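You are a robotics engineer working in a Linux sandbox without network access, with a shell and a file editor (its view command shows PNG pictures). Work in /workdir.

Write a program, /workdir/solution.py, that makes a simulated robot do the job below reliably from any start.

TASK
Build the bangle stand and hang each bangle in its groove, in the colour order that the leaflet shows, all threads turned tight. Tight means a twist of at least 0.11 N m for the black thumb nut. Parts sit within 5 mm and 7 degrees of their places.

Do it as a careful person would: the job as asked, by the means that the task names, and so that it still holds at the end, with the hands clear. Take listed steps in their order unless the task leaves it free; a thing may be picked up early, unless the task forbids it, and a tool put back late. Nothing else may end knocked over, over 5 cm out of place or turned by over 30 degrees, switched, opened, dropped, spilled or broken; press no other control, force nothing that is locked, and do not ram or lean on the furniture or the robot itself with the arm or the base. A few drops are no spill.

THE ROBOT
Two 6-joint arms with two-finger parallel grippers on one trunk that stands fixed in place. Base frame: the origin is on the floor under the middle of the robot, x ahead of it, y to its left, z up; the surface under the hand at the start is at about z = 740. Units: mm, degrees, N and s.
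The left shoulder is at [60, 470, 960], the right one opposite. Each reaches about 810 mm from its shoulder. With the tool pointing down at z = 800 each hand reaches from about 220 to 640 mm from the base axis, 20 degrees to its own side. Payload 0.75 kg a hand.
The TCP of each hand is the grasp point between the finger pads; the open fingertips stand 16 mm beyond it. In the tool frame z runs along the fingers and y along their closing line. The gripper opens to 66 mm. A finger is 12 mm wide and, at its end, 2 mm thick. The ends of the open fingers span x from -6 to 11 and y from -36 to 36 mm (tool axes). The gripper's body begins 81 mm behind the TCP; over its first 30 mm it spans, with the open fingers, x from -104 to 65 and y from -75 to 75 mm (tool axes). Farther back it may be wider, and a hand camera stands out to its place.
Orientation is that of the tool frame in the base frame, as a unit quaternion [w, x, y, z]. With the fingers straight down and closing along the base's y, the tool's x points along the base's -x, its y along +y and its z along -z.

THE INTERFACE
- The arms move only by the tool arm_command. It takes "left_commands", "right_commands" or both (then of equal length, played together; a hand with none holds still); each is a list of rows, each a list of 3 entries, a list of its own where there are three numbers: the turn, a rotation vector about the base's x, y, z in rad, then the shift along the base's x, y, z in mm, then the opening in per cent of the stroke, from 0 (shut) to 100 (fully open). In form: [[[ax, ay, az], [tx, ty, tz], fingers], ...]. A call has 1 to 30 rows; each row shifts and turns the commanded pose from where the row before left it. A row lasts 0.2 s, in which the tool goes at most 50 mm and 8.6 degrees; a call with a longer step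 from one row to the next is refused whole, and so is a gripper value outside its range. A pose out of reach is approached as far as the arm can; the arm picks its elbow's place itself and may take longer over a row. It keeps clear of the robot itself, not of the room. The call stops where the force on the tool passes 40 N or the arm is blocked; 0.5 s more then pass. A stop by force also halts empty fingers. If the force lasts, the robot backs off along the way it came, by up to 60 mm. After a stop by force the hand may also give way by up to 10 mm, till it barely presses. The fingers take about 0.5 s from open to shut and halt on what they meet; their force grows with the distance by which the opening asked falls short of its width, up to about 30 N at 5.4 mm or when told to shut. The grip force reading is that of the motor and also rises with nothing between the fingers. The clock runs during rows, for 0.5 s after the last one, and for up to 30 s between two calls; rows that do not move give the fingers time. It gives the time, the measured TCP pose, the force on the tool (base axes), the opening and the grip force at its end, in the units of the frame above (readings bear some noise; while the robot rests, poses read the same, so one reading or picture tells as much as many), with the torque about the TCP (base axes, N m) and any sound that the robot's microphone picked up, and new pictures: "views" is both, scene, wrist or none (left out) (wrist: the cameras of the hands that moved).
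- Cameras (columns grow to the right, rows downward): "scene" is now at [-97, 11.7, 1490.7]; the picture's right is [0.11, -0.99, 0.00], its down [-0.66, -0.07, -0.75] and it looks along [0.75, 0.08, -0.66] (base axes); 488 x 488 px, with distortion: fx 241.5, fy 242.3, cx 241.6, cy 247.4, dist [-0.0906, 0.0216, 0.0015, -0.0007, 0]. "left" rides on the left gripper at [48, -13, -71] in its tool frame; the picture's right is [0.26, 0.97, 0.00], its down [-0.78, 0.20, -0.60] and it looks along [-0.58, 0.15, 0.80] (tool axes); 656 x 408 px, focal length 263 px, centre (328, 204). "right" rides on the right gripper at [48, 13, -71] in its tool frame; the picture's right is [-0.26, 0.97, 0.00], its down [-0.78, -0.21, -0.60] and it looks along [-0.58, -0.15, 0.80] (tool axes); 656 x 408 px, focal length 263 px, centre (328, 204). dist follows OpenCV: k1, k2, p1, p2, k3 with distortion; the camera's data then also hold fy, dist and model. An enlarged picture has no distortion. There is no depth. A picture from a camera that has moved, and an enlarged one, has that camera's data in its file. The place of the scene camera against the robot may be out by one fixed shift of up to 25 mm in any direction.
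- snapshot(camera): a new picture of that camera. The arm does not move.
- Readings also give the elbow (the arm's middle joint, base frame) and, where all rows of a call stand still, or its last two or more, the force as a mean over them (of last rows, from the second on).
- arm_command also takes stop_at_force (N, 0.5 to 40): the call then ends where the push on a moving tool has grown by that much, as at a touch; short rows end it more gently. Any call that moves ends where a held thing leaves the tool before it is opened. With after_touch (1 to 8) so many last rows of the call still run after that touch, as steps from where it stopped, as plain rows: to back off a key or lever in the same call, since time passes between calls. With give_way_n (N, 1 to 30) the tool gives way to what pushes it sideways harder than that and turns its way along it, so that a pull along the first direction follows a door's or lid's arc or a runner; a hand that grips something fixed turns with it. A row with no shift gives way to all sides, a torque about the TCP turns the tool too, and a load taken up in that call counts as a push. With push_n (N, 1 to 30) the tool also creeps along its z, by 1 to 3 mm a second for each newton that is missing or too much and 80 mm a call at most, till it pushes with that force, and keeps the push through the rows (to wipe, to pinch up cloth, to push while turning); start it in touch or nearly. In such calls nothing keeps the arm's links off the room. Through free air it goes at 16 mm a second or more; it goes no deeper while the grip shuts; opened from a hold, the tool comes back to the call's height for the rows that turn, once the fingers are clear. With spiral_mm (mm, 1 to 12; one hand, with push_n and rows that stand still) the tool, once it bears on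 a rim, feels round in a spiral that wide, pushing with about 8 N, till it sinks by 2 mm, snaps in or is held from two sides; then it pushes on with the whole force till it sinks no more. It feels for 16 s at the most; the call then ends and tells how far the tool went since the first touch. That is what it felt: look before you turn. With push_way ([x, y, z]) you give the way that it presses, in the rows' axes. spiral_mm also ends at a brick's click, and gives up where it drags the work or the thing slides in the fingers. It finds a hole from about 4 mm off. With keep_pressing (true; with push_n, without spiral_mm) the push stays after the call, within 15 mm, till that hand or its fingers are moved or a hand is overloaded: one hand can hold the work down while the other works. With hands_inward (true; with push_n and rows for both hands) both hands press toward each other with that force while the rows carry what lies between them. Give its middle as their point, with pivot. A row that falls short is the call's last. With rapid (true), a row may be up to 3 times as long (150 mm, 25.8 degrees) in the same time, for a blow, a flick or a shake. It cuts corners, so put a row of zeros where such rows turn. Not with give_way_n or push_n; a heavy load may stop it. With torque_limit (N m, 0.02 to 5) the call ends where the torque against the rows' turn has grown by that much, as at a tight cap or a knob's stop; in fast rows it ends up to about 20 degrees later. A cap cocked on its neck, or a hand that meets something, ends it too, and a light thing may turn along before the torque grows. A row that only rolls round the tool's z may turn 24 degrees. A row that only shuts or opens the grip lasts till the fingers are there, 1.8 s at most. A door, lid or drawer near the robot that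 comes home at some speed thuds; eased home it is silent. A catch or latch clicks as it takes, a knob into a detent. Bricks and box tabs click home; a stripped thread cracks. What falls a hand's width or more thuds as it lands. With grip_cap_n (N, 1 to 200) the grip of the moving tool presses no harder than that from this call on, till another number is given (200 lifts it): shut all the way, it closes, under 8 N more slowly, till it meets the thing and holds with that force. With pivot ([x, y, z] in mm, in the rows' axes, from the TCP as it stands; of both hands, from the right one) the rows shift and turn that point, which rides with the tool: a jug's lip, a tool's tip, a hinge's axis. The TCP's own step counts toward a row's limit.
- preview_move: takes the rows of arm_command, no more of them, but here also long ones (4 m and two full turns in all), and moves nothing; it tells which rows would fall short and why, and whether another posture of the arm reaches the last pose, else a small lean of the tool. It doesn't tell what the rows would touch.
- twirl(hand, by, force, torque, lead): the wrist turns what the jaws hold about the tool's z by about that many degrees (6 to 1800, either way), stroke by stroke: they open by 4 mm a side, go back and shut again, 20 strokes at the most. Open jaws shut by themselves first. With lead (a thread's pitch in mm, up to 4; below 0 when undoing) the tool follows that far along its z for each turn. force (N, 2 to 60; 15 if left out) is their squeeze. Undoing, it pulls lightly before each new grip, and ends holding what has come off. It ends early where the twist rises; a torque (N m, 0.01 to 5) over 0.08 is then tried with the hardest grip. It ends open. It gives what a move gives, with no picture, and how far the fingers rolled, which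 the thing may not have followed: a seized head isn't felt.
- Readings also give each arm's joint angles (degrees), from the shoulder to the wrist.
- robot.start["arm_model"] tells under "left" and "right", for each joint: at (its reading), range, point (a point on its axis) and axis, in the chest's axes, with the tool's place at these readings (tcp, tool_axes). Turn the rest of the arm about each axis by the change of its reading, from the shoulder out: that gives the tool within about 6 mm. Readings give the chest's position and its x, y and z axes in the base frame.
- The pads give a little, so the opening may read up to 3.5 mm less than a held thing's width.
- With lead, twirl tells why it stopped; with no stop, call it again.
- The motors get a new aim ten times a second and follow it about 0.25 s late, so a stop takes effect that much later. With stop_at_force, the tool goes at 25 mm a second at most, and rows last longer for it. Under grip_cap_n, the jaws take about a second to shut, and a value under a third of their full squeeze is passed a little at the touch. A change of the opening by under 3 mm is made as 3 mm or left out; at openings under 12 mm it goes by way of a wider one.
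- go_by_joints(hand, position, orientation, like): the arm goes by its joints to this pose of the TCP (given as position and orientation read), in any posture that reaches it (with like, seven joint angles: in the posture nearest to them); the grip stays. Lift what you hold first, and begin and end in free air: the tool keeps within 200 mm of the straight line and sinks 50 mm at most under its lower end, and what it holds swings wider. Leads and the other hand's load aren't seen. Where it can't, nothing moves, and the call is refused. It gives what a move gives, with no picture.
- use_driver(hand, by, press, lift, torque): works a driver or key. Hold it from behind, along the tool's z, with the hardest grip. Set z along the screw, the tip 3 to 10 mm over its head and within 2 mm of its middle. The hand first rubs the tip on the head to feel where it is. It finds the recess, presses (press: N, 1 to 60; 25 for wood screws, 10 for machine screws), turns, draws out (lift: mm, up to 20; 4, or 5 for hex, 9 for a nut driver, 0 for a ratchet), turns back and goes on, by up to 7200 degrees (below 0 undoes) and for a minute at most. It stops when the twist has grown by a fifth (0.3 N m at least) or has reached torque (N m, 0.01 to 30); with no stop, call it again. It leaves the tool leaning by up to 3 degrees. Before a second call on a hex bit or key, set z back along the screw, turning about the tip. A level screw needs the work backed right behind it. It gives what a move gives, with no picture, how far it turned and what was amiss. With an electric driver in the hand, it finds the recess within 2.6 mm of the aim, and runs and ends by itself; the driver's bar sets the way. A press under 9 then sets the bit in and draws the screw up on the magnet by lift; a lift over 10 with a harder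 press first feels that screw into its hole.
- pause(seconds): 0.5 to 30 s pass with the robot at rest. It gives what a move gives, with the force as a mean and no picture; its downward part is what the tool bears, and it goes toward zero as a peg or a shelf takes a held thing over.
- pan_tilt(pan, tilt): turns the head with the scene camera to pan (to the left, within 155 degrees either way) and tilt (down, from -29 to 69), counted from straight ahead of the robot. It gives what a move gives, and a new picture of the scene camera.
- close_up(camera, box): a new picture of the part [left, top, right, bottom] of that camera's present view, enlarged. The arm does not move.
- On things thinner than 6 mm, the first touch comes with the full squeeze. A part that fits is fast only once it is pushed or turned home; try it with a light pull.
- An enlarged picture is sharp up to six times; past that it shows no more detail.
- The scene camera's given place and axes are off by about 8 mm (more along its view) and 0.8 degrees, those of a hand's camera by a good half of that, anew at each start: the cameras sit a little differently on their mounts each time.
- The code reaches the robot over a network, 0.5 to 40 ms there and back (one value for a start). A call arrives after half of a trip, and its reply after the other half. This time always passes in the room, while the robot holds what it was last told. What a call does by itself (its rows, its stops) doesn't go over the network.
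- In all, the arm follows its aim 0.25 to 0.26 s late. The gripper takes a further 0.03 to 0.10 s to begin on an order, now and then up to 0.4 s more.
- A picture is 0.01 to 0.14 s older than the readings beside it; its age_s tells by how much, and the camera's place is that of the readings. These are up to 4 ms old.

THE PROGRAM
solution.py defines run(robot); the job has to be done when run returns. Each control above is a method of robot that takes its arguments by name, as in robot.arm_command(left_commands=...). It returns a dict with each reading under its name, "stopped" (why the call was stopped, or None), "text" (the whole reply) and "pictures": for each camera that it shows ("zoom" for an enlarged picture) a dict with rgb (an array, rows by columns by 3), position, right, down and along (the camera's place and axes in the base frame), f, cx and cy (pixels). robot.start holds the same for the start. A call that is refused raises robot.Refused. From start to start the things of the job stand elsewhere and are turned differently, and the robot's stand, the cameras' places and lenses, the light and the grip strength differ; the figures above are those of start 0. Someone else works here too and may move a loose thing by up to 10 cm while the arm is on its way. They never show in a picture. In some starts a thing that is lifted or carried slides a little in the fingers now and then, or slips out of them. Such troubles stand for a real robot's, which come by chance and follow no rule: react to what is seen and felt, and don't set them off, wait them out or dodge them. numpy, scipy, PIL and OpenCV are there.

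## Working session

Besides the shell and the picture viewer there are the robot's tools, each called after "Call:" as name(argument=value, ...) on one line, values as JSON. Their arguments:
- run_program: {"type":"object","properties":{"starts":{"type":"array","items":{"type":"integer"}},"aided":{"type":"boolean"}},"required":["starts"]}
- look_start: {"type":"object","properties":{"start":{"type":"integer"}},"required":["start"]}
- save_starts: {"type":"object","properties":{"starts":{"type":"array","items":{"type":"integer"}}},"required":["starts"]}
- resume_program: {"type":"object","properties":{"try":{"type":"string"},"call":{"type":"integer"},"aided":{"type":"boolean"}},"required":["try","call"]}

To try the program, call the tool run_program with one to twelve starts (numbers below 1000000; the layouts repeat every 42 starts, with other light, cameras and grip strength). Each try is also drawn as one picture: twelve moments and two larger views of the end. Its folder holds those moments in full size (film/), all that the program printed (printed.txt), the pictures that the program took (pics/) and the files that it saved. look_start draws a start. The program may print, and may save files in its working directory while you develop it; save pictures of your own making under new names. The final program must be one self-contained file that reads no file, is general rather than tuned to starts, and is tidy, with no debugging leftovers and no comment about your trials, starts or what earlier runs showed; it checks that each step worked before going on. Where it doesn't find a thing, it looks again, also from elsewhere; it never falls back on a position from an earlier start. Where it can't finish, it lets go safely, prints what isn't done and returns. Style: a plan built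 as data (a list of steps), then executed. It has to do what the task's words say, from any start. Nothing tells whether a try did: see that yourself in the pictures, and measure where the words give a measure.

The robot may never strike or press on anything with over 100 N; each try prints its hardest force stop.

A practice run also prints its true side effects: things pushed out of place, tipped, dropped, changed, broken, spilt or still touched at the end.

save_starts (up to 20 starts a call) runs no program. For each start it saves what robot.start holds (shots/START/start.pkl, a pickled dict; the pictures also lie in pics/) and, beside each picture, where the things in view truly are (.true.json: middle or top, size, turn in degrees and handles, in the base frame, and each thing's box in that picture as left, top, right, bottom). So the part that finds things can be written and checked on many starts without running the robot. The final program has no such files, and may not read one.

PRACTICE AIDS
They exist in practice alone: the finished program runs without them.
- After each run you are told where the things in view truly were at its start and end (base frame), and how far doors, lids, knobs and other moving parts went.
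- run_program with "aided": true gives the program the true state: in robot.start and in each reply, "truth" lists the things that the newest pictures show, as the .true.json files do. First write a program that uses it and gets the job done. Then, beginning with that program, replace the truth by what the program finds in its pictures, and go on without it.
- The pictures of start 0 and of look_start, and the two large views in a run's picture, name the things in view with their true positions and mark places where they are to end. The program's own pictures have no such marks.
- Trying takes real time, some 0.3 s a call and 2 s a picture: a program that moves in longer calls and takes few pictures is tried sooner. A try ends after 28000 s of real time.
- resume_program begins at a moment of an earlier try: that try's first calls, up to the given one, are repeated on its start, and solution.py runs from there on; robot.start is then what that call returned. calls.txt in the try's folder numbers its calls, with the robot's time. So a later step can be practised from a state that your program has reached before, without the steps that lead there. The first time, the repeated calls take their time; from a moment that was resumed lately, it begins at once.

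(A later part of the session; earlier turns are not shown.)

```bash
cd /workdir; cat src/55_planning.py; cat dev/trial.py; cat dev/rp.py; cat dev/ed.py
```

```text
# ---------------------------------------------------------------- planning

ROOMY = 45.0             # a gap that needs no further thought
LONGEST_REACH = 602.0    # from the shoulder to the wrist
STANDOFF = 45.0          # how far the tool stays back along its fingers before and after a grasp
PARK = {"left": tool_pose([290, 440, 1060]), "right": tool_pose([290, -430, 1060])}


class Space:
    """What an arm has to keep clear of: things as (shape, pose) pairs, the table and the side wall."""

    def __init__(self, things):
        self.points = np.vstack([put(pose, shape.points) for shape, pose in things]).T.copy()
        self.broad = [(shape, inv(pose)) for shape, pose in things if shape.radius > 130]

    def gap(self, shape, pose):
        corners = put(pose, shape.corners)
        low, high = corners.min(0), corners.max(0)
        close = self.points.T[((self.points > low[:, None] - ROOMY) & (self.points < high[:, None] + ROOMY)).all(0)]
        gaps = [other.gap(put(back, corners)) for other, back in self.broad]
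        return min(ROOMY, low[2] - TABLE, low[1] - WALL_Y, shape.gap(put(inv(pose), close)) if len(close) else ROOMY, *gaps)


def moving_bodies(arm, q):
    bodies = arm.bodies(q, max(arm.width, arm.opening))[:3]
    return bodies + ([(arm.load.shape, bodies[0][1] @ arm.held)] if arm.load else [])


def raised(arm, q, back, height):
    """The joints with the tool drawn back, and it and its load lifted to a height; nearer in, if that needs it."""
    tool = arm.links_at(q)[-1]
    lowest = min(put(pose, shape.corners)[:, 2].min() for shape, pose in moving_bodies(arm, q)) - back * tool[2, 2]
    tool = shift(z=max(0, height - lowest)) @ tool @ shift(z=-back)
    inward = unit((arm.shoulder - put(tool, -HAND * EZ)) * [1, 1, 0])
    options = (arm.joints_for(shift(*pull * inward) @ tool) for pull in range(0, 150, 10))
    return next((option for option in options if within_range(option)), q)


def paced(arm, vias):
    """Joint angles for each row of a move through vias, gathering and losing speed at its ends."""
    fine = np.vstack([np.linspace(a, b, 10, endpoint=False) for a, b in zip(vias, vias[1:])] + [vias[-1]])
    poses = [links(arm.hand, q)[-1] for q in fine]
    rows = np.cumsum([0] + [max(np.divide(apart(a, b), (44, 7.6))) for a, b in zip(poses, poses[1:])])
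    steps = np.arange(int(rows[-1]) + 3)
    speeds = np.minimum(1, np.minimum((steps + 1) / 2.5, (len(steps) - steps) / 4))
    return np.array([np.interp(np.cumsum(speeds) / speeds.sum() * rows[-1], rows, angles) for angles in fine.T]).T


def route(space, arm, goal, margin):
    """A path of joint angles to a pose that keeps a margin from everything, or as much of it as its ends allow."""
    end = arm.joints_for(goal)
    if not within_range(end):
        raise Trouble(f"the {arm.hand} arm cannot reach {goal[:3, 3].round()}")
    ends = [(np.array([space.gap(*body) for body in moving_bodies(arm, q)]), arm.links_at(q)[-1]) for q in (arm.q, end)]

    def shortfall(path, worst_allowed):
        worst, samples = 0.0, np.vstack([path, (path + np.vstack([arm.q, path[:-1]])) / 2])
        for q in samples[np.argsort(np.arange(len(samples)) % 5, kind="stable")]:
            bodies = moving_bodies(arm, q)
            needs = np.min([gaps - 2 + 0.2 * apart(bodies[0][1], pose)[0] for gaps, pose in ends], axis=0).clip(None, margin)
            worst = max(worst, (needs - [space.gap(*body) for body in bodies]).max())
            if worst >= worst_allowed:
                break
        return worst

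    best = (0.6 * margin, None)
    for detour, back, height in product(([], [arm.joints_for(PARK[arm.hand])]), (0, 60), (820, 880, 935, 985, 1040)):
        path = paced(arm, [arm.q, raised(arm, arm.q, back, height), *detour, raised(arm, end, back, height), end])
        best = min(best, (shortfall(path, best[0]), path), key=first)
        if best[0] <= 0:
            break
    if best[1] is None:
        raise Trouble(f"the {arm.hand} arm has no clear way to {goal[:3, 3].round()}")
    return best[1]


def reach_cost(arm, wrists):
    reach = norm(wrists - arm.shoulder, axis=-1)
    return np.where(reach < LONGEST_REACH, (np.maximum(reach - 540, 0) / 32) ** 2, np.inf)


def strain(arm, tools, tilt=0.0):
    """A rough cost of tool poses, for a long reach and for a slant other than the one wanted."""
    slant = deg(np.arccos(np.clip(-tools[..., 2, 2], -1, 1)))
    return reach_cost(arm, tools[..., :3, 3] - HAND * tools[..., :3, 2]) + ((slant - tilt) / 40) ** 2


def tightness(space, arm, tools, opening):
    """The cost of passing through tool poses, for what comes near the arm; infinite if it cannot be done."""
    cost = 0.0
    for shape, enough in ((PALM[arm.hand], 20), (fingers(opening), 7)):
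        gap = enough
        for tool in tools:
            gap = min(gap, space.gap(shape, tool))
            if gap < enough / 25:
                return np.inf
        cost += 0.8 * (enough / gap - 1)
    joints = [arm.joints_for(tool) for tool in tools[:3]]
    if not all(within_range(q, 4) and space.gap(*arm.bodies(q)[2]) > 15 for q in joints):
        return np.inf
    if np.ptp(joints, axis=0).max() > rad(60):
        return np.inf
    return cost + 0.5 * (np.abs(joints)[:, [3, 5]].max() / rad(150)) ** 4


class Visit:
    """The ways in which an arm can hold a part at one pose, by grasp and symmetry.

    way is the shift that takes the part from there into free air.
    """

    def __init__(self, space, arm, pose, way, symmetries, grasps, taking=False, tilt=0.0):
        self.space, self.arm, self.way, self.symmetries, self.grasps = space, arm, way, symmetries, grasps
        holds = np.array([grasp.pose @ grasp.lean if taking else grasp.pose for grasp in grasps])
        self.tools = pose @ np.array(symmetries)[None] @ holds[:, None]
        self.cost = np.max([strain(arm, tools, tilt) for tools in
                            (self.tools, shift(*way) @ self.tools, self.tools @ shift(z=-STANDOFF))], axis=0)
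        self.cost += np.array([grasp.cost * taking for grasp in grasps])[:, None]
        self.examined = np.zeros(self.cost.shape, bool)

    def examine(self, grasp, symmetry):
        tool = self.tools[grasp, symmetry]
        tools = [tool, shift(*self.way) @ tool, tool @ shift(z=-STANDOFF), tool @ shift(z=-STANDOFF / 2)]
        tools += [shift(*share * self.way) @ tool for share in np.linspace(0, 1, int(norm(self.way) / 25) + 2)[1:-1]]
        self.cost[grasp, symmetry] += tightness(self.space, self.arm, tools, self.grasps[grasp].opening)
        self.examined[grasp, symmetry] = True


Choice = namedtuple("Choice", "cost arm grasp symmetries")
NO_CHOICE = Choice(np.inf, None, None, None)


def choose(*visits, effort=4000):
    """The cheapest grasp that serves all these visits of one arm, with the symmetry for each."""
    for count in range(effort + 1):
        surcharge = np.inf if count == effort else 0.015 * count
        costs = [visit.cost + np.where(visit.examined, 0, surcharge) for visit in visits]
        totals = sum(cost.min(1) for cost in costs)
        grasp = totals.argmin()
        if totals[grasp] == np.inf:
            return NO_CHOICE
        best = [(visit, cost[grasp].argmin()) for visit, cost in zip(visits, costs)]
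        unknown = [(visit, index) for visit, index in best if not visit.examined[grasp, index]]
        if not unknown:
            return Choice(totals[grasp], visits[0].arm, visits[0].grasps[grasp],
                          [visit.symmetries[index] for visit, index in best])
        unknown[0][0].examine(grasp, unknown[0][1])
"dev: runs the plan with logging"
import sys,os,time,pickle,traceback;sys.path.insert(0,'/workdir/dev')
os.environ['OMP_NUM_THREADS']=os.environ['OPENBLAS_NUM_THREADS']='1'
import lib
from lib import *
from rec import Rec
cv2.setNumThreads(1)
S={'rb':None,'n':0,'step':'','matches':[]}
def say(*a): print(f"  {S['rb'].calls():4d}",*a,flush=True)
def r1(v): return np.round(np.asarray(v,float),1).tolist()
def name_of(shape): return next((n for n,k in KINDS.items() if k.shape is shape),None) or next((n for n in('TRAY','POST_HOLDER','RACK','SIGN_HOLDER','LEAFLET') if getattr(lib,n) is shape),'?')
def wrapm(cls,name):
    def deco(f):
        old=getattr(cls,name);setattr(cls,name,lambda *a,**k:f(old,*a,**k))
    return deco
@wrapm(View,'__init__')
def _(old,self,p,pose,white): old(self,p,pose,white);self.call=S['rb'].calls();self.meta=({k:p[k] for k in('f','cx','cy')},white)
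@wrapm(lib,'match')
def _(old,guesses,views,others=(),reaches=(12,6,3,2)):
    d=old(guesses,views,others,reaches);S['last']=(guesses,views,others,d)
    S['matches'].append((S['step'],next(n for n in (sys._getframe(i).f_code.co_name for i in range(2,9)) if n not in('fit','<listcomp>','_','<lambda>','<genexpr>','best_fit')),[(name_of(g.shape),g.start,g.doubt,g.about,g.pose,g.share,g.count) for g in guesses],[(v.call,v.meta,v.pose,v.slack,np.packbits(v.blind[::4,::4])) for v in views],[(name_of(s),p) for s,p in others if name_of(s)!='?'],reaches,d))
    return d
def overlay(tag):
    guesses,views,others,d=S['last'];ims=[]
    for v,m in zip(views,d):
        items=[(g.shape,m@g.pose) for g in guesses];ims.append(cv2.resize(draw(v,items,others=[(s,m@p) for s,p in others]),None,fx=408/v.size[1],fy=408/v.size[1],interpolation=cv2.INTER_AREA))
    cv2.imwrite(f"o{S['rb'].calls():04d}_{tag}.jpg",np.hstack(ims),[1,88])
@wrapm(Bench,'measure')
def _(old,self,arm,part,pose,name,doubt):
    g,d=old(self,arm,part,pose,name,doubt);G,_,_,D=S['last'];T=self.target(name);rel=inv(T)@likest(part.kind,g.pose,T)
    say('measure',[(round(float(x.share),2),int(x.count)) for x in G],'chg',r1(apart(g.pose,pose)),'at',r1(rel[:3,3]),r1(deg(rotvec(rel))),'drift',[r1(norm(put(m,g.about)-g.about)) for m in D],'par',r1(apart(G[1].pose,G[1].start)));overlay(name.replace(' ','_'));return g,d
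@wrapm(Bench,'sight_part')
def _(old,self,arm,part):
    P=part.pose;seen=old(self,arm,part);G,V,O,D=S['last'];g=Guess(part.shape,seen,EXACT).fit(V,O,(2,))
    say('sight_part',r1(put(seen,part.shape.middle)-put(P,part.shape.middle)),r1(apart(seen,P)[1]),round(g.share,2),g.count);overlay('take');return seen
@wrapm(Bench,'find')
def _(old,self,part,cam,c,reach):
    r=old(self,part,cam,c,reach);say('find',part.name,r1(c),r and (r1(part.pose[:3,3]),r1(part.pose[2,:3])));return r
@wrapm(Bench,'identify')
def _(old,self,part,view,spot,reach,starts=()):
    r=old(self,part,view,spot,reach,starts);say('  identify',part.name,r1(spot),round(r[0],2));return r
@wrapm(Bench,'locate_foot')
def _(old,self,expected=None):
    P=self.foot.pose;old(self,expected);g=S['last'][0][0]
    if self.foot.pose is not P or g.share<.6: say('foot',r1(self.foot.pose[:2,3]),r1(yaw_of(self.foot.pose[:3,0])),round(g.share,2),'vs expected',r1(apart(self.foot.pose,P if expected is None else expected)))
@wrapm(Arm,'sight')
def _(old,self,*a):
    P=self.pose;ok=old(self,*a);g=S['last'][0][0];res=[]
    for q,rd,m,i in self.sights:
        c,_=self.camera_slopes(q,rd);res.append(r1(apart(m,c)))
    say('sight',self.hand,ok,round(g.share,2),g.count,'chg',r1(apart(P,self.pose)),'res',res if len(res)>7 else res[-1:]);return ok
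@wrapm(Arm,'settle')
def _(old,self,pose,point=None,**k):
    c=S['rb'].calls();local=np.zeros(3) if point is None else put(inv(pose),point);m0=twist(pose@inv(self.pose),put(self.pose,local))
    ok=old(self,pose,point,**k);m=twist(pose@inv(self.pose),put(self.pose,local))
    if S['rb'].calls()>c: say('settle',r1(-m0[3:]),'->',r1(-m[3:]),r1(deg(norm(m[:3]))),'n',S['rb'].calls()-c,'' if ok else 'NO')
    return ok
@wrapm(Arm,'go')
def _(old,self,free=True,**o):
    r=old(self,free,**o)
    if o.get('rapid') and not free: say('stroke w',self.width,'Mz',self.moment[2],'off',r1((self.pose-self.links_at(S['end']) [-1])[:3,3]))
    return r
@wrapm(Arm,'follow')
def _(old,self,path,rapid=False): S['end']=path[-1];return old(self,path,rapid)
@wrapm(Arm,'grip')
def _(old,self,*a): w=old(self,*a);say('grip',w);return w
@wrapm(Bench,'travel')
def _(old,self,arm,pose,*a):
    t=time.process_time();old(self,arm,pose,*a);say('travel',arm.hand,r1(pose[:3,3]),'tilt',round(angle_between(pose[:3,2],-EZ)),'q',deg(arm.q).round().astype(int).tolist(),'off',r1((arm.pose-pose)[:3,3]))
@wrapm(lib,'slide_foot')
def _(old,bench,arm,grasp,path):
    say('slide',arm.hand,r1(grasp.pose[:3,3]),'to',r1(path[-1][:2,3]),r1(yaw_of(path[-1][:3,0])),len(path));old(bench,arm,grasp,path)
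@wrapm(lib,'turning_range')
def _(old,bench,nut): r=old(bench,nut);say('turning',r[0].hand,r[1],r1(r[2][[0,-1]]));return r
def picture(b,tag):
    v=b.head.look(np.vstack([square(p[:3,3],140) for s,p in b.fixtures if s is TRAY]),0);cv2.imwrite(f'{tag}.jpg',draw(v,[t for t in b.things() if t[0] is not RACK],sc=2.5))
def find_mark(start,marks):
    import re
    best=[]
    for m in marks:
        txt=open('/workdir/runs/'+m.split('/')[0]+'/printed.txt').read();i=int(m.split('_')[-1][:-4])
        best.append((abs(int(re.search(r'== %d .*sim (\d+)'%(i+1),txt).group(1))-start['t']),m))
    print(sorted(best));assert min(best)[0]<2;return min(best)[1]
def trial(steps=None,mark=None,attempts=3,budget=4500):
    def run(robot):
        rb=S['rb']=Rec(robot);t0=time.time();lib.ATTEMPTS=attempts
        first_step=0
        if robot.start['t']<1: b=Bench(rb)
        else:
            path=find_mark(robot.start,mark);b=rb.load(path);first_step=int(path.split('_')[-1][:-4])+1;print('resumed',path)
            for a in b.arms: a.arms=b.arms
        try:
            for i,st in enumerate(PLAN+[LAST_STEP]):
                if i<first_step or steps and not steps(i,st): continue
                S['step']=st.title;t=next((r['t'] for _,_,r in rb.log[::-1] if 't' in r),0);print(f'== {i} {st.title} (call {rb.calls()}, sim {t:.0f}, real {time.time()-t0:.0f}, cpu {time.process_time():.0f})',flush=True)
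                ok=carry_out(b,st,robot.Refused)
                if st.action is survey and ok: picture(b,'survey')
                if not ok:
                    print('GAVE UP');S['bad']=S.get('bad',0)+1
                    if S['bad']>2 or not(i==6 or i>=13): break
                    with suppress(Trouble): recover(b);rest_hands(b)
                if time.time()-t0>budget: print('OUT OF TIME');break
                rb.mark(str(i),b)
        except Exception: traceback.print_exc(file=sys.stdout)
        finally: rb.save();pickle.dump(S['matches'],open('matches.pkl','wb'))
        print('real',round(time.time()-t0))
    return run
"dev: replay of the matches of a real run"
import sys,pickle;sys.path.insert(0,'/workdir/dev')
import lib
from lib import *
from io_ import *
class Run:
    def __init__(s,name):
        s.dir='/workdir/runs/'+name;s.L=loadrun(s.dir);s.M=pickle.load(open(s.dir+'/matches.pkl','rb'))
        s.base=min([v[0] for m in s.M for v in m[3]] or [0]);s.base=0 if s.base<len(s.L) and s.base<10 else s.find_base()
    def find_base(s):
        import re
        return int(re.search(r'\(call (\d+)',open(s.dir+'/printed.txt').read()).group(1))
    def pic(s,call):
        return rgb(dict(next(iter(s.L[call-s.base][2]['pictures'].values()))))
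    def cam(s,call): return s.L[call-s.base][1]['camera']
    def view(s,v):
        call,(meta,white),pose,slack,blind=v;V=View(s.pic(call),pose,white);V.slack=slack;V.call=call;V.cam=s.cam(call)
        h,w=V.blind[::4,::4].shape;V.blind=cv2.resize(np.unpackbits(blind)[:h*w].reshape(h,w),tuple(V.size),interpolation=cv2.INTER_NEAREST);return V
    def shape(s,n): return KINDS[n].shape if n in KINDS else getattr(lib,n)
    def get(s,i):
        step,who,G,V,O,reaches,d=s.M[i]
        return [Guess(s.shape(g[0]),g[1],g[2],g[3]) for g in G],[s.view(v) for v in V],[(s.shape(n),p) for n,p in O],reaches
    def where(s,name=None,who=None,call=None,cam=None):
        return [i for i,m in enumerate(s.M) if (name is None or m[2][0][0].endswith(name)) and (who is None or m[1] in who.split()) and (call is None or call in [v[0] for v in m[3]]) and (cam is None or s.cam(m[3][0][0]) in cam)]
    def truth(s,call,name):
        for n,k,r in s.L[call-s.base::-1]:
            t=r.get('truth');t=t.get('things',t) if isinstance(t,dict) else t
            f=[x for x in t or [] if name in x['name']]
            if f: return f
    def mark(s,i):
        from rec import Rec
        class R: start={};Refused=Exception
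        rb=Rec(R());return rb.load(s.dir.split('runs/')[1]+f'/mark_{i}.pkl')
def show(G,V,O,D=None,H=408):
    return np.hstack([cv2.resize(draw(v,[(g.shape,m@g.pose) for g in G],others=[(s,m@p) for s,p in O]),None,fx=H/v.size[1],fy=H/v.size[1],interpolation=cv2.INTER_AREA) for v,m in zip(V,D or [IDENTITY]*len(V))])
def found(G,v,O,reach,D=IDENTITY,sc=1,only=None):
    im=cv2.resize(np.clip(v.image,0,255).astype(np.uint8)[...,::-1],None,fx=sc,fy=sc,interpolation=cv2.INTER_CUBIC)
    for n,p,k,f,nn,o in traces(G,v,D,O,reach):
        if only is not None and n!=only: continue
        for a,b,kk in zip(v.project(put(D@G[n].pose,p)),f,k):
            a,b=(tuple(np.round(((x+.5)*sc-.5)*8).astype(int)) for x in (a,b));c=[(0,0,255),(255,0,0),(0,255,0)][kk];cv2.line(im,a,b,c,1,cv2.LINE_AA,3);cv2.circle(im,b,10,c,-1,cv2.LINE_AA,3)
    return im
"dev: sub(file-prefix, old, new)"
import glob
def sub(f,old,new,n=1):
    p=glob.glob(f'/workdir/src/{f}*')[0] if f[0].isdigit() else '/workdir/dev/'+f;s=open(p).read()
    assert s.count(old)>=1 and (n==0 or s.count(old)==n),(f,old[:60],s.count(old));open(p,'w').write(s.replace(old,new))
def between(f,a,b,new):
    p=glob.glob(f'/workdir/src/{f}*')[0];s=open(p).read();i=s.index(a);j=s.index(b,i+1) if b else len(s);open(p,'w').write(s[:i]+new+s[j:])
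```

```bash
cd /workdir; cut -c1-190 runs/034_start134/printed.txt | grep -v "settle" | head -150
```

```text
[(0.39999999999997726, '030_start134/mark_12.pkl'), (12.399999999999977, '030_start135/mark_12.pkl'), (30.399999999999977, '030_start130/mark_12.pkl')]
resumed 030_start134/mark_12.pkl
== 13 put the top nut in its place (call 454, sim 388, real 0, cpu 0)
   455 travel left [277.7, 375.4, 1036.3] tilt 44 q [-2, -27, 132, 44, 74, -96] off [-0.6, -1.5, 0.7]
   457 sight left True 1.0 171 chg [0.2, 0.1] res [[1.3, 0.6], [0.8, 0.4], [5.5, 0.8], [1.8, 0.3], [0.2, 0.1], [0.7, 0.1], [0.5, 0.1], [0.9, 0.2], [0.9, 0.2], [0.3, 0.1], [0.3, 0.1]]
   458 travel right [464.3, -342.3, 790.5] tilt 44 q [-2, 44, 86, 35, 81, -141] off [-1.4, -0.1, 1.8]
   459   identify nut [445.3, -309.4, 745.9] 0.67
Trying to put the top nut in its place: the nut is no longer where it was
   460 travel left [290.0, 440.0, 1060.0] tilt 0 q [14, -18, 110, -2, 91, 8] off [-0.0, 0.0, -4.2]
   461 travel right [290.0, -430.0, 1060.0] tilt 0 q [6, -23, 114, -3, 92, 5] off [-0.7, 0.4, -1.7]
   464   identify nut [440.3, -307.4, 754.8] 1.55
   464 find nut [445.3, -309.4, 745.9] ([445.0, -309.3, 748.0], [0.0, -0.0, 1.0])
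   465 travel left [277.7, 375.4, 1036.3] tilt 44 q [-2, -27, 131, 44, 74, -97] off [0.1, -2.1, 1.2]
   467 sight left True 1.0 161 chg [0.1, 0.0] res [[1.3, 0.6], [0.8, 0.4], [5.5, 0.8], [1.8, 0.3], [0.2, 0.1], [0.7, 0.1], [0.4, 0.1], [0.9, 0.2], [0.9, 0.2], [0.2, 0.1], [0.2, 0.1], [0.4, 0
   468 travel right [459.3, -344.4, 790.7] tilt 44 q [-2, 41, 93, 39, 76, -139] off [-1.4, 3.0, 2.3]
   469   identify nut [445.1, -309.3, 746.0] 0.64
Trying to put the top nut in its place: the nut is no longer where it was
   470 travel left [290.0, 440.0, 1060.0] tilt 0 q [14, -18, 110, -2, 92, 8] off [0.1, 1.5, -2.5]
   471 travel right [290.0, -430.0, 1060.0] tilt 0 q [7, -23, 113, -3, 92, 4] off [1.3, 0.7, -2.1]
   474   identify nut [440.1, -307.3, 754.8] 1.56
   474 find nut [445.1, -309.3, 746.0] ([445.0, -309.2, 748.1], [0.0, -0.0, 1.0])
   475 travel left [277.7, 375.4, 1036.3] tilt 44 q [-2, -27, 131, 44, 75, -97] off [1.1, -0.3, 3.0]
   477 sight left True 1.0 170 chg [0.1, 0.0] res [[1.3, 0.6], [0.8, 0.4], [5.5, 0.8], [1.8, 0.3], [0.2, 0.1], [0.8, 0.1], [0.4, 0.1], [0.9, 0.2], [0.9, 0.2], [0.3, 0.1], [0.1, 0.1], [0.3, 0
   478 travel right [454.1, -345.9, 790.9] tilt 44 q [-4, 38, 100, 44, 69, -138] off [-1.3, 1.7, 1.1]
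   479   identify nut [445.0, -309.3, 746.1] 0.66
Trying to put the top nut in its place: the nut is no longer where it was
GAVE UP
   480 travel left [290.0, 440.0, 1060.0] tilt 0 q [14, -18, 110, -2, 91, 8] off [0.5, -0.1, -3.3]
   481 travel right [290.0, -430.0, 1060.0] tilt 0 q [6, -23, 113, -2, 92, 4] off [0.2, 0.5, -0.9]
== 14 turn the top nut tight (call 481, sim 441, real 60, cpu 7)
   484   identify nut [440.0, -308.3, 754.8] 1.54
   484 find nut [445.0, -309.3, 746.1] ([444.3, -308.8, 749.1], [0.0, -0.0, 1.0])
   485 travel left [277.7, 375.4, 1036.3] tilt 44 q [-3, -27, 131, 44, 75, -97] off [1.1, 0.1, 2.8]
   487 sight left True 1.0 167 chg [0.1, 0.0] res [[1.3, 0.6], [0.8, 0.4], [5.5, 0.8], [1.8, 0.3], [0.2, 0.1], [0.8, 0.1], [0.4, 0.1], [0.9, 0.2], [0.9, 0.2], [0.3, 0.1], [0.1, 0.1], [0.3, 0
   488 travel right [471.8, -335.3, 791.5] tilt 45 q [2, 51, 73, 28, 93, -145] off [-0.6, 0.4, 2.2]
   489   identify nut [444.3, -308.8, 747.1] 0.92
   489 sight_part [-0.3, -1.9, -0.8] 2.1 0.57 60
   496 grip 20.0
   499 travel right [358.5, 172.1, 987.2] tilt 45 q [63, 44, 46, 1, 47, -6] off [0.3, 0.3, 2.6]
   503 measure [(0.58, 45), (0.97, 142), (0.89, 342)] chg [1.4, 1.0] at [2.2, -0.7, 33.9] [-0.9, -0.3, 0.0] drift [1.1, 0.4, 0.6] par [0.2, 0.3]
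   507 measure [(0.58, 47), (0.94, 145), (0.91, 345)] chg [0.1, 0.6] at [0.4, -0.8, 15.0] [-0.2, 0.4, -0.0] drift [1.0, 0.3, 0.5] par [0.0, 0.0]
   517 measure [(0.61, 48), (0.98, 116), (0.87, 292)] chg [0.5, 0.4] at [-0.2, -0.1, 8.0] [-0.1, 0.4, -0.0] drift [1.3, 0.3, 0.5] par [0.0, 0.4]
   522 measure [(0.72, 184), (0.98, 119), (0.89, 367)] chg [1.9, 1.7] at [-0.2, -0.1, 7.6] [0.2, 1.5, 0.0] drift [1.1, 0.5, 0.8] par [0.0, 0.4]
   522 turning left 0 [105.8, -194.2]
   523 travel right [422.7, -166.0, 1036.3] tilt 44 q [20, 15, 86, 42, 80, -95] off [0.2, -1.4, -4.0]
   525 sight right True 0.88 113 chg [0.1, 0.0] res [[1.0, 0.5], [0.5, 0.3], [13.3, 2.0], [1.6, 0.4], [6.0, 1.3], [0.5, 0.1], [2.5, 0.4], [0.7, 0.1], [0.4, 0.1], [0.8, 0.0], [0.2, 0.1], [0.3
   526 travel left [359.4, 180.1, 989.6] tilt 0 q [46, 19, 78, -3, 86, 146] off [0.8, 1.5, 2.3]
   529 measure [(0.85, 182), (0.96, 129), (0.93, 491)] chg [0.5, 0.8] at [-0.1, -0.1, 7.5] [-0.0, 0.7, 0.0] drift [1.1, 0.3, 0.5] par [0.2, 0.1]
   531 stroke w 20.3 Mz 0.04 off [0.7, -0.6, -0.2]
   533 stroke w 20.3 Mz 0.07 off [0.4, -0.6, 0.6]
   535 stroke w 20.0 Mz 0.06 off [1.0, -0.6, 0.5]
   539 measure [(0.77, 122), (0.98, 121), (0.9, 435)] chg [2.4, 1.4] at [-0.1, -0.4, 5.1] [-0.6, 1.9, 0.0] drift [1.0, 0.2, 0.2] par [0.2, 0.5]
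   540 stroke w 20.3 Mz 0.04 off [-0.0, -0.7, 1.1]
   542 stroke w 20.3 Mz 0.07 off [0.6, -0.8, 1.4]
   544 stroke w 20.0 Mz 0.04 off [0.2, -0.9, 1.0]
   548 measure [(0.79, 130), (0.96, 120), (0.92, 421)] chg [2.4, 0.5] at [-0.2, -0.3, 2.7] [-0.2, 1.6, 0.0] drift [1.0, 0.3, 0.4] par [0.1, 0.1]
   550 stroke w 20.3 Mz 0.06 off [-0.1, -1.1, 0.4]
   552 stroke w 20.3 Mz 0.28 off [0.4, -0.1, 1.4]
   554 stroke w 20.0 Mz 0.31 off [1.7, 1.3, 1.2]
   558 measure [(0.76, 122), (0.96, 122), (0.93, 408)] chg [0.9, 0.2] at [-0.3, -0.4, 1.8] [-0.3, 1.5, -0.0] drift [0.8, 0.4, 0.4] par [0.0, 0.3]
== 15 put the middle nut in its place (call 560, sim 570, real 287, cpu 15)
   561 travel left [277.7, 375.4, 1036.3] tilt 44 q [-2, -27, 131, 43, 75, -96] off [0.2, -0.2, 3.1]
   563 sight left True 0.99 170 chg [0.0, 0.0] res [[1.3, 0.6], [0.8, 0.4], [5.5, 0.8], [1.8, 0.3], [0.2, 0.1], [0.8, 0.1], [0.4, 0.1], [0.9, 0.2], [0.9, 0.2], [0.3, 0.1], [0.1, 0.1], [0.2, 
   564 travel right [505.2, -75.7, 808.9] tilt 20 q [43, 46, 69, -16, 52, -143] off [1.3, -0.0, 4.1]
   565   identify nut [526.5, -71.8, 754.1] 1.24
   565 sight_part [-1.2, -0.8, 1.0] 0.2 0.72 44
   571 grip 20.0
   575 travel right [336.9, 94.1, 936.1] tilt 20 q [60, 43, 48, 4, 71, 159] off [1.7, 0.1, 5.9]
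   579 measure [(0.68, 52), (1.0, 49), (0.88, 225)] chg [3.0, 0.7] at [1.8, -2.1, 35.2] [0.1, 0.0, 0.0] drift [1.1, 0.4, 0.6] par [0.1, 0.3]
   586 measure [(0.71, 53), (0.5, 32), (0.93, 203)] chg [0.9, 0.7] at [-1.7, 0.2, 13.8] [0.8, -0.1, -0.0] drift [0.9, 0.3, 0.5] par [0.0, 0.1]
   597 measure [(0.9, 39), (0.47, 29), (0.93, 185)] chg [0.3, 0.6] at [-0.6, 0.6, 8.5] [0.9, 0.1, 0.0] drift [1.1, 0.2, 0.4] par [0.1, 0.5]
   602 measure [(0.89, 46), (0.46, 28), (0.87, 163)] chg [0.2, 0.4] at [-0.6, 0.4, 8.4] [0.5, -0.2, 0.0] drift [1.2, 0.2, 0.5] par [0.1, 0.8]
   607 measure [(0.71, 150), (0.46, 29), (0.93, 277)] chg [3.6, 1.9] at [-0.2, 0.5, 8.7] [0.4, 0.8, -0.0] drift [1.0, 0.5, 0.4] par [0.1, 1.1]
== 16 turn the middle nut tight (call 607, sim 616, real 372, cpu 20)
   607 turning left 0 [97.5, -202.5]
   608 travel right [422.7, -166.0, 1036.3] tilt 44 q [21, 15, 85, 42, 81, -95] off [-1.4, 0.4, 0.0]
   610 sight right True 0.88 110 chg [0.1, 0.0] res [[0.9, 0.5], [0.5, 0.3], [13.3, 2.0], [1.6, 0.4], [6.0, 1.3], [0.4, 0.1], [2.5, 0.4], [0.8, 0.1], [0.4, 0.1], [0.9, 0.0], [0.2, 0.0], [0.3
   611 travel left [336.2, 102.8, 939.7] tilt 0 q [54, 29, 72, -3, 82, 146] off [-0.0, 0.6, 1.9]
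   614 measure [(0.85, 165), (0.58, 37), (0.95, 480)] chg [1.1, 1.0] at [0.2, -0.1, 8.2] [-0.4, 1.0, 0.0] drift [1.1, 0.1, 0.6] par [0.2, 0.4]
   618 stroke w 20.3 Mz 0.04 off [0.1, -2.0, -0.5]
   621 stroke w 20.0 Mz 0.02 off [0.5, -2.9, 0.5]
   623 stroke w 20.3 Mz 0.04 off [-1.0, -1.7, -0.0]
   627 measure [(0.8, 116), (0.57, 36), (0.92, 429)] chg [2.4, 1.0] at [-0.2, -0.0, 5.8] [0.5, 1.1, 0.0] drift [1.1, 0.1, 0.4] par [0.1, 0.4]
   630 stroke w 20.3 Mz 0.04 off [0.3, -1.1, 1.3]
   634 stroke w 20.0 Mz 0.03 off [-0.7, -0.9, 0.4]
   637 stroke w 20.3 Mz 0.02 off [-0.0, -1.5, 2.8]
   641 measure [(0.78, 133), (0.57, 36), (0.92, 419)] chg [2.5, 0.5] at [0.1, 0.1, 3.3] [0.9, 1.4, -0.0] drift [0.8, 0.1, 0.3] par [0.1, 0.6]
   643 stroke w 20.3 Mz 0.07 off [-0.0, -1.6, 2.5]
   646 stroke w 20.3 Mz 0.3 off [0.9, -0.8, 4.0]
Trying to turn the middle nut tight: the left arm was stopped: stopped in row 7 (left hand): the held thing left the tool; the commanded pose is now the measured one
   652 turning left 0 [97.6, -202.4]
   653 travel left [336.9, 103.5, 934.3] tilt 0 q [54, 30, 71, -3, 82, 146] off [0.3, -1.4, 8.1]
   656 measure [(0.74, 166), (0.53, 34), (0.94, 481)] chg [1.0, 0.9] at [-0.0, 0.3, 2.3] [-0.0, 1.3, 0.0] drift [0.8, 0.2, 0.3] par [0.1, 0.3]
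   659 stroke w 20.3 Mz 0.28 off [-0.6, -0.5, 0.7]
   662 stroke w 20.3 Mz 0.26 off [0.7, -1.0, 1.7]
   666 measure [(0.74, 109), (0.59, 38), (0.92, 394)] chg [0.3, 0.6] at [-0.2, 0.1, 2.4] [0.5, 1.6, -0.0] drift [0.8, 0.3, 0.3] par [0.1, 0.7]
   668 stroke w 20.0 Mz 0.29 off [0.5, -1.3, 2.1]
   672 measure [(0.78, 132), (0.56, 36), (0.92, 386)] chg [0.2, 0.8] at [-0.1, 0.2, 2.4] [1.3, 1.6, -0.0] drift [0.9, 0.3, 0.3] par [0.1, 0.2]
   675 stroke w 20.0 Mz 0.3 off [0.6, -1.0, 2.1]
   679 measure [(0.77, 130), (0.56, 36), (0.92, 382)] chg [0.1, 0.2] at [0.0, 0.2, 2.4] [1.1, 1.7, -0.0] drift [0.5, 0.2, 0.3] par [0.0, 0.1]
Trying to turn the middle nut tight: the middle nut does not run down
   681 turning left 0 [97.6, -202.4]
   682 travel left [336.8, 103.6, 933.3] tilt 0 q [55, 30, 72, -3, 81, 146] off [-1.9, -2.3, 3.8]
   685 measure [(0.8, 178), (0.52, 33), (0.94, 462)] chg [0.2, 0.7] at [-0.0, 0.4, 2.4] [0.5, 1.3, -0.0] drift [0.8, 0.3, 0.3] par [0.0, 0.1]
Trying to turn the middle nut tight: the left arm was stopped: stopped in row 8 (left hand): the held thing left the tool; the commanded pose is now the measured one
GAVE UP
   691 travel left [290.0, 440.0, 1060.0] tilt 0 q [15, -19, 108, -2, 92, 9] off [1.5, -2.4, 6.9]
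   692 travel right [290.0, -430.0, 1060.0] tilt 0 q [6, -24, 114, -2, 92, 4] off [-1.6, -1.2, -1.8]
== 17 put the low nut in its place (call 692, sim 782, real 674, cpu 27)
   693 travel left [277.7, 375.4, 1036.3] tilt 44 q [-2, -27, 131, 44, 75, -96] off [-0.2, -0.4, 2.1]
   695 sight left True 1.0 169 chg [0.0, 0.0] res [[1.3, 0.6], [0.8, 0.4], [5.5, 0.8], [1.8, 0.3], [0.2, 0.1], [0.8, 0.1], [0.4, 0.1], [0.9, 0.2], [0.9, 0.2], [0.4, 0.1], [0.1, 0.1], [0.2, 0
   696 travel right [566.2, -86.6, 804.3] tilt 25 q [40, 53, 58, -20, 52, 40] off [-1.7, 4.1, 5.2]
   697   identify nut [588.1, -84.6, 747.6] 1.62
   697 sight_part [-6.2, 0.1, 6.4] 1.5 0.81 70
   702 grip 20.3
   705 travel right [313.0, 22.6, 889.9] tilt 24 q [68, 33, 78, -26, 60, 68] off [1.3, 0.3, -2.1]
   709 measure [(0.74, 79), (0.92, 28), (0.84, 210)] chg [0.6, 0.8] at [0.7, -0.9, 29.8] [-0.4, -0.6, 0.0] drift [1.0, 0.4, 0.8] par [0.0, 0.2]
   713 measure [(0.88, 81), (0.87, 26), (0.89, 204)] chg [0.7, 0.0] at [-0.5, 0.3, 16.2] [0.3, 0.1, 0.0] drift [1.3, 0.4, 0.6] par [0.2, 0.3]
   726 measure [(0.93, 59), (0.77, 10), (0.87, 177)] chg [0.5, 0.7] at [-0.7, 0.8, 7.7] [0.1, -0.2, -0.0] drift [1.4, 0.4, 0.5] par [0.1, 0.5]
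   731 measure [(0.79, 125), (0.77, 10), (0.88, 226)] chg [2.0, 1.6] at [-0.8, 0.8, 7.6] [0.2, 1.6, -0.0] drift [1.2, 0.4, 0.7] par [0.0, 0.1]
== 18 turn the low nut tight (call 731, sim 812, real 742, cpu 30)
   731 turning right 0 [211.3, -88.7]
   732 travel right [312.1, 22.0, 888.7] tilt 0 q [61, 42, 57, -2, 83, -152] off [-1.5, 0.5, 4.0]
   735 measure [(0.83, 179), (0.78, 14), (0.91, 294)] chg [0.2, 1.4] at [-0.4, 0.7, 7.6] [0.6, 0.2, -0.0] drift [1.4, 0.4, 0.3] par [0.0, 0.2]
   738 stroke w 20.0 Mz 0.04 off [0.4, -0.8, -0.1]
   742 stroke w 20.3 Mz 0.07 off [0.6, -0.8, 1.3]
   745 stroke w 20.0 Mz 0.03 off [0.7, 0.3, -0.7]
   749 measure [(0.8, 107), (0.84, 16), (0.91, 231)] chg [2.4, 0.6] at [-0.3, 0.2, 5.2] [1.5, 0.0, -0.0] drift [1.3, 0.4, 0.3] par [0.0, 0.3]
   751 stroke w 20.3 Mz 0.03 off [0.8, -0.7, 0.4]
   755 stroke w 20.3 Mz 0.03 off [0.1, 0.2, 0.2]
   757 stroke w 20.0 Mz 0.04 off [0.1, -0.1, 0.7]
   761 measure [(0.79, 99), (0.79, 15), (0.9, 225)] chg [2.6, 0.7] at [-0.5, 0.0, 2.6] [1.8, 0.5, 0.0] drift [1.6, 0.5, 0.5] par [0.1, 0.2]
   763 stroke w 20.3 Mz 0.05 off [0.4, -0.2, 0.5]
   767 stroke w 20.3 Mz 0.2 off [0.7, 1.7, 2.2]
Trying to turn the low nut tight: the right arm was stopped: stopped in row 17 (right hand): the held thing left the tool; the commanded pose is now the measured one
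   771 turning right 0 [211.3, -88.7]
   773 travel right [312.1, 22.3, 883.7] tilt 0 q [61, 43, 57, -3, 82, -152] off [2.3, 1.8, 4.7]
   776 measure [(0.76, 150), (0.6, 12), (0.91, 294)] chg [2.4, 0.8] at [1.1, 0.9, 1.5] [1.7, -0.1, -0.0] drift [1.1, 0.6, 0.3] par [0.1, 0.4]
Trying to turn the low nut tight: the right arm was stopped: stopped in row 10 (right hand): the held thing left the tool; the commanded pose is now the measured one
   781 turning left 0 [90.7, -209.3]
   782 travel right [422.7, -166.0, 1036.3] tilt 44 q [20, 16, 84, 43, 82, -95] off [1.8, 1.4, 6.3]
   783 foot [330.9, 82.3] 73.4 0.97 vs expected [4.5, 0.0]
   784 sight right True 0.89 104 chg [0.0, 0.0] res [[0.9, 0.5], [0.5, 0.3], [13.3, 2.0], [1.6, 0.4], [6.0, 1.3], [0.4, 0.1], [2.5, 0.4], [0.7, 0.1], [0.4, 0.1], [0.9, 0.0], [0.2, 0.0], [0.3
   785 travel left [310.9, 24.3, 882.5] tilt 0 q [61, 43, 58, -3, 82, 146] off [0.6, 0.0, 4.0]
   788 measure [(0.79, 157), (0.25, 3), (0.85, 339)] chg [1.9, 2.4] at [0.0, -0.6, 1.7] [0.7, 2.1, 0.0] drift [0.9, 0.2, 0.7] par [0.1, 0.3]
Trying to turn the low nut tight: the left arm was stopped: stopped in row 9 (left hand): the held thing left the tool; the commanded pose is now the measured one
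GAVE UP
real 980
```

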